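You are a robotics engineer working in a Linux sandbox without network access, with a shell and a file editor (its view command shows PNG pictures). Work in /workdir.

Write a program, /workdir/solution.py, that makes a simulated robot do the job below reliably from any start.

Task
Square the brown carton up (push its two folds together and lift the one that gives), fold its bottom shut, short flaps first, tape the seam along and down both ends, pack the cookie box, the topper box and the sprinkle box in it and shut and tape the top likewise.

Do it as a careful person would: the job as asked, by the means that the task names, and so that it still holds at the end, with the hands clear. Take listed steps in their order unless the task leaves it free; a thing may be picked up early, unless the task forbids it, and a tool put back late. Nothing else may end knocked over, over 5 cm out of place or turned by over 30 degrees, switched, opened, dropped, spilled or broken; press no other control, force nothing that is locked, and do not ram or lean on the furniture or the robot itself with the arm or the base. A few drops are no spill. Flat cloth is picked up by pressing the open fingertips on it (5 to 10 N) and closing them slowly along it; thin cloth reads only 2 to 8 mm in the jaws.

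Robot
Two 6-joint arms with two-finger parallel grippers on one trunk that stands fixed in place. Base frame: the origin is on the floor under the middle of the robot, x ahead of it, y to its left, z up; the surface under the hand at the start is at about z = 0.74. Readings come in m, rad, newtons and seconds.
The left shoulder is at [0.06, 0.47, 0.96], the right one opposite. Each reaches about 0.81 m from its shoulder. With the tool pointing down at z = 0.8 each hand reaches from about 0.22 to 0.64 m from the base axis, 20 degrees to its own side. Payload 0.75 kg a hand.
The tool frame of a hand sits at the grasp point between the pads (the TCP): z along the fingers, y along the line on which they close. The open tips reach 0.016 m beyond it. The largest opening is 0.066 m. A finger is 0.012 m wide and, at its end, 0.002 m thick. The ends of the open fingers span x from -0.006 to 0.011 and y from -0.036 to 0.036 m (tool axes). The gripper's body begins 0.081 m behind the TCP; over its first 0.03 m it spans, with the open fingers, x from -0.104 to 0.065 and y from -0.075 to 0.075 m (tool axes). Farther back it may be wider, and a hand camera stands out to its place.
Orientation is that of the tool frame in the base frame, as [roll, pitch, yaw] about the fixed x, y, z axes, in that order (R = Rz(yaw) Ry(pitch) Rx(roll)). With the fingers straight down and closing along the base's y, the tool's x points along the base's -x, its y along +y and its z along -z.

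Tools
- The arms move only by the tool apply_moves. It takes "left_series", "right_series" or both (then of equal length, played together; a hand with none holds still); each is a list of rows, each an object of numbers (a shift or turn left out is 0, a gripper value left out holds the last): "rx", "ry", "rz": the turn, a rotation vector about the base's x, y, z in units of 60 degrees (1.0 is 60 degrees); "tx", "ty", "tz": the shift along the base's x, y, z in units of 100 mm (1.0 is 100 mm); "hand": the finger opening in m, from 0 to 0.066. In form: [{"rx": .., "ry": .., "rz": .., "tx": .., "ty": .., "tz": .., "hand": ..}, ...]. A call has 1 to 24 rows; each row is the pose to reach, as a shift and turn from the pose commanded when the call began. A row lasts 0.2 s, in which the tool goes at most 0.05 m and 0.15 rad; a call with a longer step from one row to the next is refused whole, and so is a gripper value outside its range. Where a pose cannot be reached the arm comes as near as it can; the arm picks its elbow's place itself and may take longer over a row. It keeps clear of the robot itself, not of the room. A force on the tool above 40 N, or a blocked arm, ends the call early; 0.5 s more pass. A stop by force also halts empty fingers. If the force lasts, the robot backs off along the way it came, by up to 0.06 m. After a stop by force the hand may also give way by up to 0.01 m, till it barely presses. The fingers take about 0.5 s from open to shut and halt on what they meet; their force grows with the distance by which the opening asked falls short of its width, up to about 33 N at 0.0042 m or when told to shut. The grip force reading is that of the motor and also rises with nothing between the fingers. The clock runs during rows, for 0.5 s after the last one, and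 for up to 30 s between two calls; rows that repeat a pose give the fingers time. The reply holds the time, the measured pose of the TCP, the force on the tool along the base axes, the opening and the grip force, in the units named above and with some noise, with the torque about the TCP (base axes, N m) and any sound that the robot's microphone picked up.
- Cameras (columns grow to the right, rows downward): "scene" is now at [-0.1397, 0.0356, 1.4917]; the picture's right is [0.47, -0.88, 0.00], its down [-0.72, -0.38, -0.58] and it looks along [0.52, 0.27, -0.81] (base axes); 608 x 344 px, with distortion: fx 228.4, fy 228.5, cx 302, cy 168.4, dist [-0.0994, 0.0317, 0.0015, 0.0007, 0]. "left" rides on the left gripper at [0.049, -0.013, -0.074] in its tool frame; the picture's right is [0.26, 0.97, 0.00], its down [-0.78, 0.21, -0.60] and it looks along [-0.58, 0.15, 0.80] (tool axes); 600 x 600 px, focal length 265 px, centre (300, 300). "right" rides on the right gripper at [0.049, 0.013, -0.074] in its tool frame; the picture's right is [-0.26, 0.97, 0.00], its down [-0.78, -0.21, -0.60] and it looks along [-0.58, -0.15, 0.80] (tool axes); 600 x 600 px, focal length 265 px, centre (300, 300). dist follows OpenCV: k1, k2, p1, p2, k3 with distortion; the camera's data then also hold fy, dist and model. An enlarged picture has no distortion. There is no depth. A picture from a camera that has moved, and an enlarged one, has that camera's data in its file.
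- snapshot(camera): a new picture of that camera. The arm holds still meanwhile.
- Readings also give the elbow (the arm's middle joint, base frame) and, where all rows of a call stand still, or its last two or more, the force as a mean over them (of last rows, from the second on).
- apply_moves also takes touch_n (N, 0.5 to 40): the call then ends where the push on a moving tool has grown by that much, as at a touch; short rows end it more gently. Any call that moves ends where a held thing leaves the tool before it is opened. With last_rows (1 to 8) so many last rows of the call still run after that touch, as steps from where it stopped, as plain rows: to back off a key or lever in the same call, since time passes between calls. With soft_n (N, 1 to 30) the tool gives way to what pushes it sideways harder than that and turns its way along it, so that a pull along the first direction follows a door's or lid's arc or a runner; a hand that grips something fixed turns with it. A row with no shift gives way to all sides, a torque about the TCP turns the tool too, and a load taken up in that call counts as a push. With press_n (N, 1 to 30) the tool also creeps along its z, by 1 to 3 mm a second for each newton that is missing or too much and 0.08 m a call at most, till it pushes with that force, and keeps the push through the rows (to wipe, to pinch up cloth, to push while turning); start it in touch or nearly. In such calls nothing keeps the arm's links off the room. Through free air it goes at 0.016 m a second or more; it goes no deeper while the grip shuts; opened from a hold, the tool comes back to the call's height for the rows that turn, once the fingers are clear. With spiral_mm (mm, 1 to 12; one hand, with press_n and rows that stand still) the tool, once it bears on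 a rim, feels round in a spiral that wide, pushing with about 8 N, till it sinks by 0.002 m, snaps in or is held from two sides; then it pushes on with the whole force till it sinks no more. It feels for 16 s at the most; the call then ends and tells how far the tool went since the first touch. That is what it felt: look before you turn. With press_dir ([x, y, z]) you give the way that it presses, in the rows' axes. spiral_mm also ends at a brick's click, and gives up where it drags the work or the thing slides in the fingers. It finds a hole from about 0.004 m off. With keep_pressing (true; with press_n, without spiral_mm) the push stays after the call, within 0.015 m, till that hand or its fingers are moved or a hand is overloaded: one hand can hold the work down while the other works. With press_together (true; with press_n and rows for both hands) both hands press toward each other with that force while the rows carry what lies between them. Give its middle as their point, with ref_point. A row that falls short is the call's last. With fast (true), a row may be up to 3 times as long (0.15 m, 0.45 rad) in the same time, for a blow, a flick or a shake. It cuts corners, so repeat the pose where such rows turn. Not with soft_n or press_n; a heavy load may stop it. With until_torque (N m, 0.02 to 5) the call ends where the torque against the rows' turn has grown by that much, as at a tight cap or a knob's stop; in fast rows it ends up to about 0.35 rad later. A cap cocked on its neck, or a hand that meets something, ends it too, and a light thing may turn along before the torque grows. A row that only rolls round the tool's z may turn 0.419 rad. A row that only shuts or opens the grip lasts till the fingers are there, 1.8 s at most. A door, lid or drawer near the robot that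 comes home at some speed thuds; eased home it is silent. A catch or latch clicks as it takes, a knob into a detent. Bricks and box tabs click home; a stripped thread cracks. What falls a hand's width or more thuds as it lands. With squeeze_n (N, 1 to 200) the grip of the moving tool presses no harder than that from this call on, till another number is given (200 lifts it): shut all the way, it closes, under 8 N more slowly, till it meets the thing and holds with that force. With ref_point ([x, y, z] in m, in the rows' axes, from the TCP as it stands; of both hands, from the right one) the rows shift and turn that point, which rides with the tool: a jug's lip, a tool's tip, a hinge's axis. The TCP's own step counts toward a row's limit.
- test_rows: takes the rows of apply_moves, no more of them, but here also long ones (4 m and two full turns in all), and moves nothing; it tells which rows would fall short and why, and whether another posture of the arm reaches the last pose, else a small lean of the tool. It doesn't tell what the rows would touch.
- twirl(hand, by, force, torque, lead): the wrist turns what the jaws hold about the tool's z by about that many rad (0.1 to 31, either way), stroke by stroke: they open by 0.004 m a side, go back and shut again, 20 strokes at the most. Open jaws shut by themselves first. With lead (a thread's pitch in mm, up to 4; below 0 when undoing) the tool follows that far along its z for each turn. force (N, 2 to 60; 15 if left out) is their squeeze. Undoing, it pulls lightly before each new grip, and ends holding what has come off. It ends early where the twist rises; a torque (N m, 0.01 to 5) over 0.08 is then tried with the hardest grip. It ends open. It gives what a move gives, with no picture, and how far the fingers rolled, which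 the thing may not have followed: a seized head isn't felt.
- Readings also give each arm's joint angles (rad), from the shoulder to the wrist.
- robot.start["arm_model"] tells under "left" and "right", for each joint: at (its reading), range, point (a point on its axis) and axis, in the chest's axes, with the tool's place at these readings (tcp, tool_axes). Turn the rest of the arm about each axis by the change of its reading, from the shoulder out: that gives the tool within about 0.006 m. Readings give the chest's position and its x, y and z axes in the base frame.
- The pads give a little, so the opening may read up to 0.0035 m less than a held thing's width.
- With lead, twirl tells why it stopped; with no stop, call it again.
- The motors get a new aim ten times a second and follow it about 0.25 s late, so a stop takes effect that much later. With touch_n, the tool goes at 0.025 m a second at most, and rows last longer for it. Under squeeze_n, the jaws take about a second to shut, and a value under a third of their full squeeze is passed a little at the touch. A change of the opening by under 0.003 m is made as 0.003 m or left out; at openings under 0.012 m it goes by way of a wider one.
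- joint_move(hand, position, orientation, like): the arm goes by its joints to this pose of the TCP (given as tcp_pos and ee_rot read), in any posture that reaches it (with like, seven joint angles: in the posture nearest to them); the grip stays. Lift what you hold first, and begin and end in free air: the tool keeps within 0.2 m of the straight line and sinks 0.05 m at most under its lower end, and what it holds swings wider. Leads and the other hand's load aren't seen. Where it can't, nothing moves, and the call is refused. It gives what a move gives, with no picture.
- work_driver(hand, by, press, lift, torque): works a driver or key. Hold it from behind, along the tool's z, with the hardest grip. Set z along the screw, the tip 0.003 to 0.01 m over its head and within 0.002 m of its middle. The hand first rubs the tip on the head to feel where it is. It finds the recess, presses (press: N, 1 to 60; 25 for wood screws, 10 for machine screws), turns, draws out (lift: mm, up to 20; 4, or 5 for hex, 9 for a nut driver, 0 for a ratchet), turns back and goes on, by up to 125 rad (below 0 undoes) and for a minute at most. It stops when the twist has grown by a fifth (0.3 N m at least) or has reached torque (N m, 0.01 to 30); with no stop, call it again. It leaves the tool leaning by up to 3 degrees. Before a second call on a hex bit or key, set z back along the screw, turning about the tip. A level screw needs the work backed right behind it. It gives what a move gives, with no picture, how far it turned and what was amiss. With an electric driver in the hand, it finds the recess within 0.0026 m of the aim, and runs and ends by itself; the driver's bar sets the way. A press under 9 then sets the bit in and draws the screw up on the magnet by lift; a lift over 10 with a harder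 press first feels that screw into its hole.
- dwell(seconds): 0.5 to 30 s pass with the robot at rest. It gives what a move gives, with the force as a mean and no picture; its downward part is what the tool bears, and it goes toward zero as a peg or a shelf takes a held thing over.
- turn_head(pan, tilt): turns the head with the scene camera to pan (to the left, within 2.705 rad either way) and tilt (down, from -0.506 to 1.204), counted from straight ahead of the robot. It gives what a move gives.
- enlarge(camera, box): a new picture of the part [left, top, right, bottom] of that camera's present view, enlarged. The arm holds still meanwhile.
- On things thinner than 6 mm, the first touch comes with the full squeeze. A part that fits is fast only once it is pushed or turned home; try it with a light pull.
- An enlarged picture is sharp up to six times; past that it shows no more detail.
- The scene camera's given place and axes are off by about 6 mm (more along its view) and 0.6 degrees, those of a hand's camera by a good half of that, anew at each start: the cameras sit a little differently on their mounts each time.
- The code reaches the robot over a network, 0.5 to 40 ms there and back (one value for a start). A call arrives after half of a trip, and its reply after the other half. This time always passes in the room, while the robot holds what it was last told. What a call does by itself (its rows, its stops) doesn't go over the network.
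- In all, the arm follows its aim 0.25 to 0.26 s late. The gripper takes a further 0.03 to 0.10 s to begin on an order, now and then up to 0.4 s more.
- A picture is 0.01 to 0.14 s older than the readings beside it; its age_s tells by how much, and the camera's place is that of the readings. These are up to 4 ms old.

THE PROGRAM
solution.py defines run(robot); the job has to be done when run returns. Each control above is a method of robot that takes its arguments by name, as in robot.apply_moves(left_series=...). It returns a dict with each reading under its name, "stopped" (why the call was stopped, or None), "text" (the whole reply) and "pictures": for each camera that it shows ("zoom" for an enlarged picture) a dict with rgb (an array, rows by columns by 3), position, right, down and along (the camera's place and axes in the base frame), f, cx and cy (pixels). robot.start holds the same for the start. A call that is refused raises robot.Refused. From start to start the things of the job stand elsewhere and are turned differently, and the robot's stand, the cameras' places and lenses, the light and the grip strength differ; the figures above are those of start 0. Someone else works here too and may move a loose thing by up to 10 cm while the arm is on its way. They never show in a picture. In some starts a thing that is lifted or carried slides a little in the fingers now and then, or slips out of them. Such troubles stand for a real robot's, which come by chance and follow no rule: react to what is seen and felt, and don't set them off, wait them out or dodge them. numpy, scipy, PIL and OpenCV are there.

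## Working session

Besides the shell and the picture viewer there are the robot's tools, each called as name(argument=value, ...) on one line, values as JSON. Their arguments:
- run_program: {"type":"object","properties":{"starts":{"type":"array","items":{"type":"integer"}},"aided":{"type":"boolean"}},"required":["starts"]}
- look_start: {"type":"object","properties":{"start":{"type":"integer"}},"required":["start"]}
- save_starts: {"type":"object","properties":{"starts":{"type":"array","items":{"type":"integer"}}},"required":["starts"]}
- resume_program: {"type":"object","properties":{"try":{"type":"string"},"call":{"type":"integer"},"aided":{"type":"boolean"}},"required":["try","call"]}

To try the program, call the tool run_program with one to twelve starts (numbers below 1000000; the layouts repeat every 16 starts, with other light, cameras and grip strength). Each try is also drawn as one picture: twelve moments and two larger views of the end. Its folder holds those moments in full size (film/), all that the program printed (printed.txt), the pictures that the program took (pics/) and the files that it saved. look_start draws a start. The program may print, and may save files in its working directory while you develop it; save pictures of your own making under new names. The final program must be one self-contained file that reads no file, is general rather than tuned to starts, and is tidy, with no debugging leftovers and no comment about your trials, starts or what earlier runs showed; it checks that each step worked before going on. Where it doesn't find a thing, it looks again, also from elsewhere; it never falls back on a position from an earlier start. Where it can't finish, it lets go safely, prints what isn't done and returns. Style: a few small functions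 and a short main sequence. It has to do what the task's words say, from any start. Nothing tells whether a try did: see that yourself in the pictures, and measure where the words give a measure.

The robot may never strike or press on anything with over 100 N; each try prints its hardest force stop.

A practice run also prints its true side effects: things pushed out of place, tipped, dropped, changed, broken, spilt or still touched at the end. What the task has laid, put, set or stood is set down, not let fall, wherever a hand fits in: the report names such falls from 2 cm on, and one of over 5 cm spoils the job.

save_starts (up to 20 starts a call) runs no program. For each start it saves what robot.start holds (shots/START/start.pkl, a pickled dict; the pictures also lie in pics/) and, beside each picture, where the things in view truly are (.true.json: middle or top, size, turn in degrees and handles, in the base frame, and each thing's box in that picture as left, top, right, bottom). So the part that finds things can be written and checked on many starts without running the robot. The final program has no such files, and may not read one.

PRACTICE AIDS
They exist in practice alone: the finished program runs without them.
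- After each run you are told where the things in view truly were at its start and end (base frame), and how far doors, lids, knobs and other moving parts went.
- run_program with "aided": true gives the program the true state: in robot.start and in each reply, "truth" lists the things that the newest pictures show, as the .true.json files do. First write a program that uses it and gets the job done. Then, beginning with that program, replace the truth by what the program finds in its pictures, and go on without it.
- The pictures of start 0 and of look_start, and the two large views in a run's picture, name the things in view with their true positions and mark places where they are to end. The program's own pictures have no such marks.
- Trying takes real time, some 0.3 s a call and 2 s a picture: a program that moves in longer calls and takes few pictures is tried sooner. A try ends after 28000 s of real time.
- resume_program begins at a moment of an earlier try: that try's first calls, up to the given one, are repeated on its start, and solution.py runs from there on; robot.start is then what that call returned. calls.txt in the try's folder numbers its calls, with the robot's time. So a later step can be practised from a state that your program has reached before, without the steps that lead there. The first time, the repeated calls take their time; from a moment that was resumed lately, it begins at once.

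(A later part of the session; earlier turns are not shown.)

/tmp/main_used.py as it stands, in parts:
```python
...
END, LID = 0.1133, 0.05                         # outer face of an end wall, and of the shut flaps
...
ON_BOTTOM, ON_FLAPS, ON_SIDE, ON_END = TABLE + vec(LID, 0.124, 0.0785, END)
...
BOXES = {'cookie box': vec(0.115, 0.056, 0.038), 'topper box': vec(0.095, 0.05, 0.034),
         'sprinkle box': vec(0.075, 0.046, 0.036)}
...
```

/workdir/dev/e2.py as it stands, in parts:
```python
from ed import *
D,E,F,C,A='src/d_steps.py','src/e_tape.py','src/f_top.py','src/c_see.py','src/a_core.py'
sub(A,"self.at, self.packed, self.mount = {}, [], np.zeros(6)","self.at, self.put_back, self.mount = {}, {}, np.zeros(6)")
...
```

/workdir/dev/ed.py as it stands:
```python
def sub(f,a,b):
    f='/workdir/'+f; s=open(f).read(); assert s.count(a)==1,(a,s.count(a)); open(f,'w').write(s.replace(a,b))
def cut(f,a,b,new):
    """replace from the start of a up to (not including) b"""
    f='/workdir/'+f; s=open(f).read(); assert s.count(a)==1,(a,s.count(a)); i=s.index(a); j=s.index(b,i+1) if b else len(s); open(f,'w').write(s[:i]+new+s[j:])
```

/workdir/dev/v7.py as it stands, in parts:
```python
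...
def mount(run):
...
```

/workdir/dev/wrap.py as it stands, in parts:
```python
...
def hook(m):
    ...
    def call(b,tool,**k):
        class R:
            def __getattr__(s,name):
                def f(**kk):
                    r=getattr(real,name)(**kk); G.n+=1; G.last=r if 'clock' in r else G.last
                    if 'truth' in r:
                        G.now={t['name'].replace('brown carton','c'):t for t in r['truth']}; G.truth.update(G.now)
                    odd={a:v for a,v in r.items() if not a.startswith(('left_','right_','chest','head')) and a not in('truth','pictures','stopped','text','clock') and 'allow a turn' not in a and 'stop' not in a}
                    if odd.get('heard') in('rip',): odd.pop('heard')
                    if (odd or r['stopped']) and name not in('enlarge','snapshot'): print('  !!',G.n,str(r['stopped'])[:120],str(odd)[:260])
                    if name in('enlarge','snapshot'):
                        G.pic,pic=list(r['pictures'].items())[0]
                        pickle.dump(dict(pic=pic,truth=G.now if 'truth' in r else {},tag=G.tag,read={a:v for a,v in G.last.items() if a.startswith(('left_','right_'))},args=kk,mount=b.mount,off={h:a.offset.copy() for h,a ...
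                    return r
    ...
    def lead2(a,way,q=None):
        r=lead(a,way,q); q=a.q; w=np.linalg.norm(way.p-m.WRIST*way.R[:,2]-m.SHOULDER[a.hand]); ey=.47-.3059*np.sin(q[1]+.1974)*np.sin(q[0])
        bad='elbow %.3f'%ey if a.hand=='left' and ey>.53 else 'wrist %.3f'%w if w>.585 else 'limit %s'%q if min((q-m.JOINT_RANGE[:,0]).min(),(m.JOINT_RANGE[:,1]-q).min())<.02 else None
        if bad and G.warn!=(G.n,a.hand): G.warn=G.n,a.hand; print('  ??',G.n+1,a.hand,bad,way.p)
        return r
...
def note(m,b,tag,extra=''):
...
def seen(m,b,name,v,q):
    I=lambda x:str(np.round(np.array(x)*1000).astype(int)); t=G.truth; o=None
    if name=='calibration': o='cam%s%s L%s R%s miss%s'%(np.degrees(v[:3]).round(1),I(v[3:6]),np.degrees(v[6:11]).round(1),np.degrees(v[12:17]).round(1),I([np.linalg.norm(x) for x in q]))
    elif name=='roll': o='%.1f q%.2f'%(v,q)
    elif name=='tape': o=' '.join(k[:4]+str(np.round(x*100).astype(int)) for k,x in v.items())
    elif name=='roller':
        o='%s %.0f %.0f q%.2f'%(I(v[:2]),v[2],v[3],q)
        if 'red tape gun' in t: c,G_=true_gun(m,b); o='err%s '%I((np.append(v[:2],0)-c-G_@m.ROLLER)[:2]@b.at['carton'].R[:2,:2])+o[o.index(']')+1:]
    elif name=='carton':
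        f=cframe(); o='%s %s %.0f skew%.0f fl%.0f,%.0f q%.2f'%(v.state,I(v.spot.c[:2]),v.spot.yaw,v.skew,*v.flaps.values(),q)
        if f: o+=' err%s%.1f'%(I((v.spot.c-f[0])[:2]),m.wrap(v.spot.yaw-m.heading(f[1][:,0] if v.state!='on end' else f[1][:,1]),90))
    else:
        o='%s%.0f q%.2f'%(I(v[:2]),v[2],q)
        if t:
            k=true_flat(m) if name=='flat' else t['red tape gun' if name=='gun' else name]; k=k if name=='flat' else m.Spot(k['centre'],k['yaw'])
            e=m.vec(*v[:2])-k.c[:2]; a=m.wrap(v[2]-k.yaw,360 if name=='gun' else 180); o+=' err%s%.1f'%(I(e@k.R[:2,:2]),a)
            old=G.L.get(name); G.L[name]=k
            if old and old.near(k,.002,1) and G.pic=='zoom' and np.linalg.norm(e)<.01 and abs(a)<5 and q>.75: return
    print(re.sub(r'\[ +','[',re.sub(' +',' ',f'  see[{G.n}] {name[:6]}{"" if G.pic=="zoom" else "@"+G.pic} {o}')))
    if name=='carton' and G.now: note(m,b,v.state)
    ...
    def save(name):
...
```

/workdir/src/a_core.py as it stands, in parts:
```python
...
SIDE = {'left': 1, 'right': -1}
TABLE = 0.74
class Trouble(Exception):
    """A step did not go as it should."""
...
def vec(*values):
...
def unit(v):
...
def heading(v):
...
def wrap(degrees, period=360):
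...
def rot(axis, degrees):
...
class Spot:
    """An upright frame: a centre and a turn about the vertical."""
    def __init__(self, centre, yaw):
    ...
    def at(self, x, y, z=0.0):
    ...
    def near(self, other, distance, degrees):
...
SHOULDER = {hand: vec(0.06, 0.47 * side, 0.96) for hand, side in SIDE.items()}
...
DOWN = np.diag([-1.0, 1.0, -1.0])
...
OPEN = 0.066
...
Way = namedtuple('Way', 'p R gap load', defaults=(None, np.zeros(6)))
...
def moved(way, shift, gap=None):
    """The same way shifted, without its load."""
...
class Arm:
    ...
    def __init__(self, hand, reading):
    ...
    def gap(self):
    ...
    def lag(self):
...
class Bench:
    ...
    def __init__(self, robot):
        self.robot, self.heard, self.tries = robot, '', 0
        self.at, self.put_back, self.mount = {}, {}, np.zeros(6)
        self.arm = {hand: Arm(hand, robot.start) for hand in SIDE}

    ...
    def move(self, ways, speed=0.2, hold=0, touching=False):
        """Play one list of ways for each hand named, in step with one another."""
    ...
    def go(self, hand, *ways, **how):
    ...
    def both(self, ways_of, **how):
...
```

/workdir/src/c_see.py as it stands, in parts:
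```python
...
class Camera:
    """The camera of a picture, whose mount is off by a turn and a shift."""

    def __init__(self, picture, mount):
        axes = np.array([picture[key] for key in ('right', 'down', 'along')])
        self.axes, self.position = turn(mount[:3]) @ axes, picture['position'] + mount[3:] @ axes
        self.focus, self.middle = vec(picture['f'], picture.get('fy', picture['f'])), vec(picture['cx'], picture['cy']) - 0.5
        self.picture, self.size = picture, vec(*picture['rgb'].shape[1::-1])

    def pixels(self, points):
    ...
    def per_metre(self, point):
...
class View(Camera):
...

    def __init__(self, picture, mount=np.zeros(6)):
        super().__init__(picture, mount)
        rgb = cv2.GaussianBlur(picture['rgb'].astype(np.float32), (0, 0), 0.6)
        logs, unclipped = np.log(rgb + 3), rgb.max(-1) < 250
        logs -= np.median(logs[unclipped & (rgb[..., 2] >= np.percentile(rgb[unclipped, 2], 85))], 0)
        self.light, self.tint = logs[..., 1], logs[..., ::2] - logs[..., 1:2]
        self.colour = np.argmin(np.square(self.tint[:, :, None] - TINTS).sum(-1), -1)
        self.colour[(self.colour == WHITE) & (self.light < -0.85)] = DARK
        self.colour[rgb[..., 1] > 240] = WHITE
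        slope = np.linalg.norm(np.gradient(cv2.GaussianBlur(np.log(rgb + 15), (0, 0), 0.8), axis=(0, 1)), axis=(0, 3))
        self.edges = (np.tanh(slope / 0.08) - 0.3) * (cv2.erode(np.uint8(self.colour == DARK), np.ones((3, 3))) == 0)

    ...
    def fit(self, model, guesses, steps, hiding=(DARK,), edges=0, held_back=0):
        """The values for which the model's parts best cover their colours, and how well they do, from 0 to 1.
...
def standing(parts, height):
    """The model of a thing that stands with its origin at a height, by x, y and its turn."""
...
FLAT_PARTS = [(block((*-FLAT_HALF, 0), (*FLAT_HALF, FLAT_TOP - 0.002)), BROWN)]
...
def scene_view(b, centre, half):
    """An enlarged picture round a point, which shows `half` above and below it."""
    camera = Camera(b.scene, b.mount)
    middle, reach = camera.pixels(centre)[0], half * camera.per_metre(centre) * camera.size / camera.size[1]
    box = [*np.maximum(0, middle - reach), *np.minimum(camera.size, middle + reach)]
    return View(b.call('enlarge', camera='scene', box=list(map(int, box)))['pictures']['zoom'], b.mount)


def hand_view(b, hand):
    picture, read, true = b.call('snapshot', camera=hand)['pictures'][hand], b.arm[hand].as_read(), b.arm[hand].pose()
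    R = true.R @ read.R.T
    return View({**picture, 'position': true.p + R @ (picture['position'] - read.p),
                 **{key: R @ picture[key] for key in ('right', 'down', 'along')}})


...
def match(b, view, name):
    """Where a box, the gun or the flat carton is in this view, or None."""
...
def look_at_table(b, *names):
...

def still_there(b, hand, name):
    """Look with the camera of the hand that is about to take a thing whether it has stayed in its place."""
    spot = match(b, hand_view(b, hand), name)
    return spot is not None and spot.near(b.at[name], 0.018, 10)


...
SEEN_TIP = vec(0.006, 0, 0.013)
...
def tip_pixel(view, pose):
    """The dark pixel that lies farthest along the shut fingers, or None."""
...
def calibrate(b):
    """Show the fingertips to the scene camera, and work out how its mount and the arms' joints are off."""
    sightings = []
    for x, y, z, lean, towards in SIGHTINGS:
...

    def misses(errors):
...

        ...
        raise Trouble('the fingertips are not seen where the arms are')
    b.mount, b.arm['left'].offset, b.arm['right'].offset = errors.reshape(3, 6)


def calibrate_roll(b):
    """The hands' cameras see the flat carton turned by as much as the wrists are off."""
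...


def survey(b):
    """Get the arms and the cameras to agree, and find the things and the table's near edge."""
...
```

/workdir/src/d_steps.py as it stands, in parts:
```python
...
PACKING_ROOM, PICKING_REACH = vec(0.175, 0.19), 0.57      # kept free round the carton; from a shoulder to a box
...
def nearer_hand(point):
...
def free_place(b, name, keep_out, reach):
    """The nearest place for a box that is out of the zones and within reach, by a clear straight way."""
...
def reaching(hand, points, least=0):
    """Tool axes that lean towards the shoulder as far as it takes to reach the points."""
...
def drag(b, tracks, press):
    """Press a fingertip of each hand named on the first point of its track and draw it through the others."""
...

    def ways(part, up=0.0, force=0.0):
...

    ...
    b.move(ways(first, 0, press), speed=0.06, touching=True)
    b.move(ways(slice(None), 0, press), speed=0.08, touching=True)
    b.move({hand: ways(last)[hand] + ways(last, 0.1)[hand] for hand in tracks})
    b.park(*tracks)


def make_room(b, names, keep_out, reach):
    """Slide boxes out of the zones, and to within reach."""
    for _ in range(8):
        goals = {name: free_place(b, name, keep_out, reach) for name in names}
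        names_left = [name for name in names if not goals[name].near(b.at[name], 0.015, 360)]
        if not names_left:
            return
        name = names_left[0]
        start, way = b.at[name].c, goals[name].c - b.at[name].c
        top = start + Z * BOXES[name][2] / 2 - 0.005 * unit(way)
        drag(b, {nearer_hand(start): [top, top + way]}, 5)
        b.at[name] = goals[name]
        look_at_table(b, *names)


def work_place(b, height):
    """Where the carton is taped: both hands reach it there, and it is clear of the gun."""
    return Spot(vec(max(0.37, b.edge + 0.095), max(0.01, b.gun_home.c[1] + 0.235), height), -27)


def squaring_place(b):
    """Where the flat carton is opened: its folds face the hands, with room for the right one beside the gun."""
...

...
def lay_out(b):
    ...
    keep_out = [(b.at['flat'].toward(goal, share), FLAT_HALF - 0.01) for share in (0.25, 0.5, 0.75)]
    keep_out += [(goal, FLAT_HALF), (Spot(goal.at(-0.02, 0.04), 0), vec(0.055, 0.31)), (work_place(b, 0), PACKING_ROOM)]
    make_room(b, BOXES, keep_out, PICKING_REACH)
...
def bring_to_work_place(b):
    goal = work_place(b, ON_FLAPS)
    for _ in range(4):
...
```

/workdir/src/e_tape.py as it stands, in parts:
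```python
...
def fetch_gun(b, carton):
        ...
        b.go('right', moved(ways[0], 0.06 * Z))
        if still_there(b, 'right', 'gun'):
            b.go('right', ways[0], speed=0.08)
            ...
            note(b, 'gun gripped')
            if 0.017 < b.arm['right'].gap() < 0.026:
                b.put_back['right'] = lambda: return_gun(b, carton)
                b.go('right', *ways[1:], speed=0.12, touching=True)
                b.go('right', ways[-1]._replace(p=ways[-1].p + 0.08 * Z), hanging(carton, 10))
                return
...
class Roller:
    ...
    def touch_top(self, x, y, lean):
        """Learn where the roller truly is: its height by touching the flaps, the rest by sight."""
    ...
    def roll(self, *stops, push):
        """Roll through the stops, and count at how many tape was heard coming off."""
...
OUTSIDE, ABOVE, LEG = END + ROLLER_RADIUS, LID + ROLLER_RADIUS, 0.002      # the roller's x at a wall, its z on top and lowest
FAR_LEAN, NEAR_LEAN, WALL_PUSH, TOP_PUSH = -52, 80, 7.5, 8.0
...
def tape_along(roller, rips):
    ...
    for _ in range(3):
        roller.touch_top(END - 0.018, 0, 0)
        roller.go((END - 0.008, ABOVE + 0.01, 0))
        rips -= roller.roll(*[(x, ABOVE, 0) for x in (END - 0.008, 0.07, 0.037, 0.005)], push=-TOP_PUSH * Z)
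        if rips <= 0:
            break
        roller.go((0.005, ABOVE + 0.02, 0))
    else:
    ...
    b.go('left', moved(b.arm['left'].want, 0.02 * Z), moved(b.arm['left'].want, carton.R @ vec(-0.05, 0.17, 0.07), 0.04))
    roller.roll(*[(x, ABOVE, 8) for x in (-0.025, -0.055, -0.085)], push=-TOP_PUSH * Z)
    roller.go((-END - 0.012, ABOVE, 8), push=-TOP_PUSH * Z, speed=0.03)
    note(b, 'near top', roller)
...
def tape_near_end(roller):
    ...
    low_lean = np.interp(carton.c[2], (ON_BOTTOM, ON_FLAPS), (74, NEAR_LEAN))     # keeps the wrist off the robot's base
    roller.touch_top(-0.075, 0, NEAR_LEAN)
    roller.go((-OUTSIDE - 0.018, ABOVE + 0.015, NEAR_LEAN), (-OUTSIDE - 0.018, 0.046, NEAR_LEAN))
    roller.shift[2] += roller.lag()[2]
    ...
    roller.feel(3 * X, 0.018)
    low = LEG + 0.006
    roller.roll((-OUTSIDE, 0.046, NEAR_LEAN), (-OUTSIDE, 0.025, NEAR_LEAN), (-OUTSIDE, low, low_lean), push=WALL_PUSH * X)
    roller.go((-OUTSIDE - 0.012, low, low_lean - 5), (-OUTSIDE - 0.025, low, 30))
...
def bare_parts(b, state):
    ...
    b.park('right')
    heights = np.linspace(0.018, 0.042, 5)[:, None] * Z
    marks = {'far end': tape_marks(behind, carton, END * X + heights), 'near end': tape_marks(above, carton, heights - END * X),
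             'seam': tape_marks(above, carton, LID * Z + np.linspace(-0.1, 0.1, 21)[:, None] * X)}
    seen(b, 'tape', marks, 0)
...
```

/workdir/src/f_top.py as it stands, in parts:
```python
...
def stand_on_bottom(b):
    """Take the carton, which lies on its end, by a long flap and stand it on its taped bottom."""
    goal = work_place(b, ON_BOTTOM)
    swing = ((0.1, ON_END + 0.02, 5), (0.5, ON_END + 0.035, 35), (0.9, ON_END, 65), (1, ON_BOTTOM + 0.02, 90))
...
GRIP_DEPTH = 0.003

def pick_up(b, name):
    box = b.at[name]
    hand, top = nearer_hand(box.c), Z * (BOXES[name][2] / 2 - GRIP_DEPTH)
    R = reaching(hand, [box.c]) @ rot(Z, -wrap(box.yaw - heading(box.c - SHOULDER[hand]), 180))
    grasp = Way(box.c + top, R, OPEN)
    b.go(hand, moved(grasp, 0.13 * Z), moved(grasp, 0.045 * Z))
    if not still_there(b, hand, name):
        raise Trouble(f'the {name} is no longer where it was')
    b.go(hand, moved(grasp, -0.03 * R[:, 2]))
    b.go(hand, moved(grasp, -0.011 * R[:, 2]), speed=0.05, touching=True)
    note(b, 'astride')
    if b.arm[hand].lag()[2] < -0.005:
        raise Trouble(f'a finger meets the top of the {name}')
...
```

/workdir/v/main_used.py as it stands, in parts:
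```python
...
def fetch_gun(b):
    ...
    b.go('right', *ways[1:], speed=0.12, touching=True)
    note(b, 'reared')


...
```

View /workdir/v/a.png

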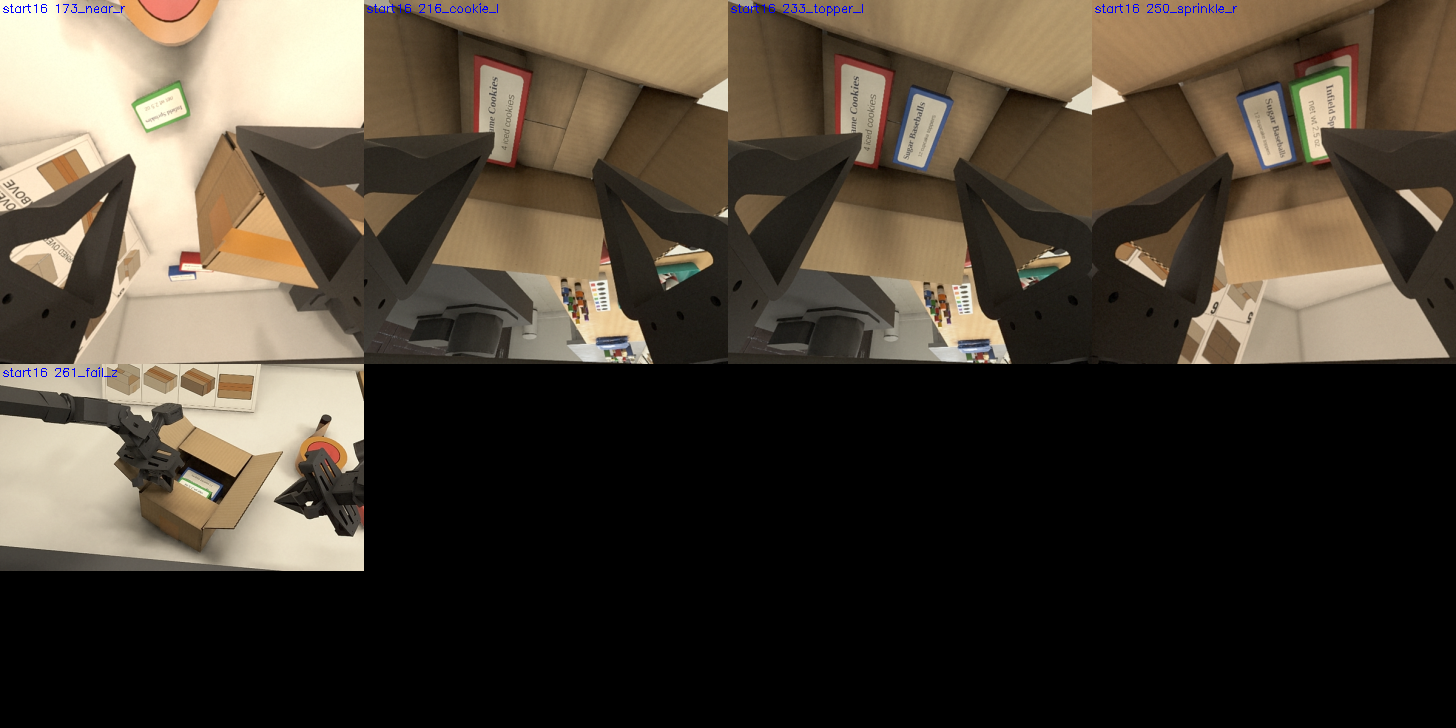

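```bash
cd /workdir/dev && python - <<'EOF'
from ed import *
D,E,F,C,A='src/d_steps.py','src/e_tape.py','src/f_top.py','src/c_see.py','src/a_core.py'
sub(A,"self.at, self.put_back, self.mount = {}, {}, np.zeros(6)","self.at, self.put_back, self.mount = {}, {}, {camera: np.zeros(6) for camera in ('scene', *SIDE)}")
sub(C,"def __init__(self, picture, mount=np.zeros(6)):","def __init__(self, picture, mount):")
sub(C,"camera = Camera(b.scene, b.mount)","camera = Camera(b.scene, b.mount['scene'])")
sub(C,"['pictures']['zoom'], b.mount)","['pictures']['zoom'], b.mount['scene'])")
sub(C,"for key in ('right', 'down', 'along')}})","for key in ('right', 'down', 'along')}}, b.mount[hand])")
sub(C,"b.mount, b.arm['left'].offset","b.mount['scene'], b.arm['left'].offset")
cut(C,"def still_there(","Sight = ",'''def close_look(b, hand, name):
    """The place of a thing that a hand is about to take, if possible as its own camera sees it; None if it was moved."""
    known = b.at[name]
    for look in (lambda: hand_view(b, hand), lambda: scene_view(b, known.c, 0.16))[name == 'gun':]:
        spot = match(b, look(), name)
        if spot and spot.near(known, 0.018, 10):
            return spot


''')
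cut(C,"def calibrate_roll(b):","def survey(b):",'''def calibrate_hands(b):
    """Each hand's camera is off by as much as it sees its fingertips shifted, each wrist as it sees the flat carton turned."""
    flat = b.at['flat']
    b.both(lambda hand: [Way(vec(0.31, 0.02 + 0.12 * SIDE[hand], 1.0), DOWN, 0)], hold=1)
    for hand, arm in b.arm.items():
        view, pose = hand_view(b, hand), arm.pose()
        (_, _, yaw), quality = view.fit(standing(FLAT_PARTS, TABLE), [(*flat.c[:2], flat.yaw)], (0.01, 0.01, 3))
        seen(b, 'roll', yaw - flat.yaw, quality)
        if (pixel := tip_pixel(view, pose)) is not None:
            shift = (view.pixels(pose.p + pose.R @ SEEN_TIP)[0] - pixel) / view.per_metre(pose.p)
            seen(b, 'tip', shift, 0)
            b.mount[hand][3:5] = shift * (np.linalg.norm(shift) < 0.012)
        if quality > 0.7 and abs(yaw - flat.yaw) < 10:
            arm.offset[5] -= SIDE[hand] * np.radians(yaw - flat.yaw)


''')
sub(C,"    calibrate_roll(b)","    calibrate_hands(b)")
sub(D,'''def squaring_place(b):''','''def packing_place(b):
    return Spot(vec(max(0.355, b.edge + 0.085), max(0.02, b.gun_home.c[1] + 0.235), ON_BOTTOM), -18)


def squaring_place(b):''')
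sub(D,"def work_place(b, height):","def work_place(b):")
sub(D,"0.235), height), -27)","0.235), ON_FLAPS), -27)")
sub(D,"Where the carton is taped:","Where the bottom is taped:")
sub(D,"(work_place(b, 0), PACKING_ROOM)]","(work_place(b), PACKING_ROOM),\n                 (packing_place(b), PACKING_ROOM)]")
sub(D,"goal = work_place(b, ON_FLAPS)","goal = work_place(b)")
sub(F,"goal = work_place(b, ON_BOTTOM)","goal = packing_place(b)")
sub(E,"if still_there(b, 'right', 'gun'):","if close_look(b, 'right', 'gun'):")
sub(E,"0.017 < b.arm['right'].gap() < 0.026","0.017 < b.arm['right'].gap() < 0.031")
sub(E,"""                b.go('right', ways[-1]._replace(p""","""                note(b, 'reared')
                b.go('right', ways[-1]._replace(p""")
sub(E,"""        roller.touch_top(END - 0.018, 0, 0)
        roller.go((END - 0.008, ABOVE + 0.01, 0))
        rips -= roller.roll(*[(x, ABOVE, 0) for x in (END - 0.008, 0.07, 0.037, 0.005)], push=-TOP_PUSH * Z)
""","""        roller.touch_top(0.085, 0, 0)
        roller.roll((0.085, ABOVE, 0), push=-TOP_PUSH * Z)
        roller.shift[0] += roller.lag()[0]
        rips -= roller.roll(*[(x, ABOVE, 0) for x in (0.099, 0.065, 0.03, -0.003)], push=-TOP_PUSH * Z)
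""")
sub(E,"roller.go((0.005, ABOVE + 0.02, 0))","roller.go((0, ABOVE + 0.02, 0))")
sub(E,"for x in (-0.025, -0.055, -0.085)]","for x in (-0.03, -0.06, -0.09)]")
sub(E,"roller.go((-END - 0.012, ABOVE, 8), push","roller.go((-END - 0.014, ABOVE, 8), push")
sub(E,"roller.touch_top(-0.075, 0, NEAR_LEAN)","roller.touch_top(-0.09, 0, NEAR_LEAN)")
sub(E,"(-OUTSIDE - 0.018, 0.046, NEAR_LEAN))","(-OUTSIDE - 0.018, 0.037, NEAR_LEAN))")
sub(E,"roller.roll((-OUTSIDE, 0.046, NEAR_LEAN), (-OUTSIDE, 0.025, NEAR_LEAN)","roller.roll((-OUTSIDE, 0.037, NEAR_LEAN), (-OUTSIDE, 0.02, NEAR_LEAN)")
sub(E,"low = LEG + 0.006","low = LEG + 0.003")
sub(E,"heights = np.linspace(0.018, 0.042, 5)[:, None] * Z","heights = np.linspace(-0.006, 0.042, 9)[:, None] * Z")
sub(E,"np.linspace(-0.1, 0.1, 21)","np.linspace(-0.104, 0.104, 12)")
cut(F,"def pick_up(b, name):","    b.go(hand, moved(grasp, -0.03",'''def pick_up(b, name):
    def grasping(box):
        R = reaching(hand, [box.c]) @ rot(Z, -wrap(box.yaw - heading(box.c - SHOULDER[hand]), 180))
        return Way(box.c + Z * (BOXES[name][2] / 2 - GRIP_DEPTH), R, OPEN)

    hand = nearer_hand(b.at[name].c)
    b.go(hand, *[moved(grasping(b.at[name]), up * Z) for up in (0.13, 0.05)])
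    if not (box := close_look(b, hand, name)):
        raise Trouble(f'the {name} is no longer where it was')
    grasp = grasping(box)
    R = grasp.R
''')
sub('dev/wrap.py',"    elif name=='roll':","    elif name=='tip': o=I(v)\n    elif name=='roll':")
sub('dev/wrap.py',"<.02 else None","<.02 else 'sing %s'%q if abs(q[4])<.2 else None")
sub('dev/wrap.py',"mount=b.mount,","mount={k:v.copy() for k,v in b.mount.items()},")
EOF
cd ..; grep -h '??' runs/060_start*/log.txt | cut -c1-70 | sort -k3,4 -k2,2n | awk 'NR%2==0' | head -24; sed -n '/== open/,/== stand/p' runs/060_start22/log.txt | cut -c1-110 | head -40
```

```text
  ?? 63 left elbow 0.530 [0.285 0.304 1.003]
  ?? 93 left elbow 0.530 [0.288 0.32  1.007]
  ?? 97 left wrist 0.597 [0.392 0.112 0.975]
  ?? 99 left wrist 0.588 [0.389 0.112 0.989]
  ?? 215 left wrist 0.585 [0.344 0.013 0.804]
  ?? 230 left wrist 0.592 [ 0.397 -0.016  0.784]
  ?? 232 left wrist 0.592 [ 0.397 -0.016  0.794]
  ?? 97 right wrist 0.597 [ 0.392 -0.112  0.975]
  ?? 99 right wrist 0.588 [ 0.389 -0.112  0.989]
  ?? 166 right wrist 0.586 [ 0.695 -0.09   0.979]
== open call 21 t=26 rt=58
 see[22] cookie [732 324]-143 q0.86 err[-11 5]-0.4
 see[22] topper [698 151]49 q0.81 err[8 -9]-1.0
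 see[28] cookie [625 414]-145 q0.86 err[-9 3]-0.5
 see[28] topper [698 151]49 q0.80 err[8 -9]-1.0
  !! 31 None {'left hand out of reach, approached as far as the arm can': "row 6 (row 6: the arm can't take th
 see[34] topper [565 318]25 q0.00 err[51 201]-24.9
 see[34] topper [700 151]49 q0.82 err[10 -10]-1.0
  !! 37 None {'left hand out of reach, approached as far as the arm can': "row 6 (row 6: the arm can't take th
 see[40] topper [639 425]29 q0.00 err[181 213]-21.1
 see[40] topper [700 151]49 q0.82 err[10 -10]-1.0
  !! 43 None {'left hand out of reach, approached as far as the arm can': "row 6 (row 6: the arm can't take th
 see[46] topper [617 400]30 q0.00 err[148 215]-20.0
  !! 49 None {'left hand out of reach, approached as far as the arm can': "row 6 (row 6: the arm can't take th
 see[52] topper [536 319]25 q0.00 err[33 224]-25.1
 see[52] topper [698 150]46 q0.81 err[8 -8]-4.0
  !! 55 None {'left hand out of reach, approached as far as the arm can': "row 6 (row 6: the arm can't take th
 see[58] topper [604 389]26 q0.00 err[131 217]-24.2
 see[58] topper [700 149]46 q0.81 err[8 -10]-3.5
  !! 61 None {'left hand out of reach, approached as far as the arm can': "row 6 (row 6: the arm can't take th
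 see[64] topper [540 312]25 q0.00 err[31 217]-24.9
 see[64] topper [700 149]47 q0.79 err[8 -10]-3.5
  !! 67 None {'left hand out of reach, approached as far as the arm can': "row 6 (row 6: the arm can't take th
 see[70] topper [514 311]26 q0.00 err[13 236]-23.6
 see[70] topper [699 150]50 q0.80 err[8 -9]0.3
 see[76] flat [413 66]2 q0.98 err[4 0]1.3
 see[76] topper [699 150]50 q0.80 err[8 -9]0.3
[81 131s] edge: Bw178 lw2 c=[411 66 748] y2 t90 l[1 2 2]w0 r[-1 -2 -3]w0 up 8.3 10.6 out -2.2 -2.5
[82 134s] opened 35: Bw142 lw38 c=[413 81 791] y-54 t90 l[-2 1 2]w0 r[-3 -3 -7]w0 spread -3.3
[83 136s] opened 65: Bw110 lw70 c=[408 108 820] y9 t90 l[3 3 2]w0 r[2 -3 -4]w0 
[85 139s] opened 95: Bw75 ft1 lw105 c=[416 159 823] y2 t90 l[1 -4 4]w0 r[-6 2 1]w36 
[86 141s] alone: Bw77 ft1 lw103 c=[412 161 817] y-91 t90 l[2 1 4]w0 r[-3 -1 1]w36 
[88 148s] overbent: Bw45 ft1 lw135 c=[412 200 796] y-44 t90 l[1 1 2]w0 r[0 -4 -4]w35 
== stand call 91 t=154 rt=326
```

```bash
cd /workdir; ls runs/060_start22/film; sed -n 29,34p runs/060_start22/calls.txt; grep '!! 31' runs/060_start22/log.txt; grep -h "edge:" runs/060_start*/log.txt runs/059_start*/log.txt | sed 's/.*up/up/'; python - <<'EOF'
from PIL import Image
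import glob
f=sorted(glob.glob('/workdir/runs/060_start22/film/*'))
ims=[Image.open(x).convert('RGB') for x in f[2:4]]
print(f[2:4],ims[0].size)
w,h=ims[0].size
o=Image.new('RGB',(2*w,h)); [o.paste(i,(k*w,0)) for k,i in enumerate(ims)]; o.save('/workdir/v/a.png')
EOF
```

```text
00_0s.png
01_14s.png
02_34s.png
03_55s.png
04_76s.png
05_98s.png
06_126s.png
07_158s.png
08_188s.png
09_223s.png
10_266s.png
11_304s.png
29 41.4 s apply_moves
30 42.4 s apply_moves
31 44.2 s apply_moves
32 46.0 s apply_moves
33 48.1 s joint_move
34 48.1 s enlarge
  !! 31 None {'left hand out of reach, approached as far as the arm can': "row 6 (row 6: the arm can't take that pose from this posture; short by 0.003 m and 0.0 rad)"}
up 3.4 9.8 out -2.0 -4.0
up 6.5 7.6 out -1.8 -4.2
up 7.2 5.2 out -1.8 -5.0
up 6.7 6.2 out -2.0 -2.6
up 8.3 10.6 out -2.2 -2.5
up 6.8 9.4 out -2.6 -4.2
up 6.3 9.2 out -3.1 -3.3
up 7.7 8.4 out -2.8 -3.3
up 8.7 7.0 out -3.1 -3.4
up 6.3 7.2 out -3.0 -3.7
up 5.5 7.3 out -1.9 -3.6
['/workdir/runs/060_start22/film/02_34s.png', '/workdir/runs/060_start22/film/03_55s.png'] (640, 400)
```

View /workdir/v/a.png

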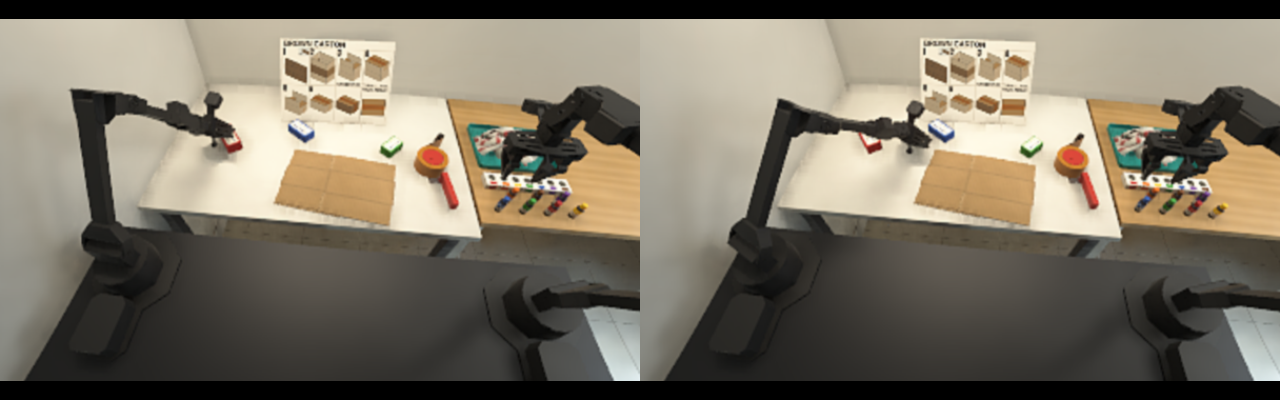

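```bash
cd /workdir/dev && python - <<'EOF'
from ed import *
D,E,F,C,A='src/d_steps.py','src/e_tape.py','src/f_top.py','src/c_see.py','src/a_core.py'
cut(D,"def make_room(","def work_place",'''def make_room(b, names, keep_out, reach):
    """Slide boxes out of the zones, and to within reach. The finger goes deeper on one that did not follow it."""
    depth = dict.fromkeys(names, 0.001)
    for _ in range(8):
        goals = {name: free_place(b, name, keep_out, reach) for name in names}
        names_left = [name for name in names if not goals[name].near(b.at[name], 0.015, 360)]
        if not names_left:
            return
        name = names_left[0]
        start, way = b.at[name], goals[name].c - b.at[name].c
        top = start.c + Z * (BOXES[name][2] / 2 - depth[name]) - 0.003 * unit(way)
        drag(b, {nearer_hand(top): [top, top + way]}, 5)
        b.at[name] = goals[name]
        look_at_table(b, *names)
        if b.at[name].near(start, np.linalg.norm(way) / 2, 360):
            depth[name] = min(0.009, depth[name] + 0.004)


''')
sub(D,"""    b.move(ways(slice(None), 0, press), speed=0.08, touching=True)
""","""    note(b, 'pressed')
    b.move(ways(slice(None), 0, press), speed=0.08, touching=True)
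    note(b, 'drawn')
""")
EOF
cd ..
```

```text
(no output)
```

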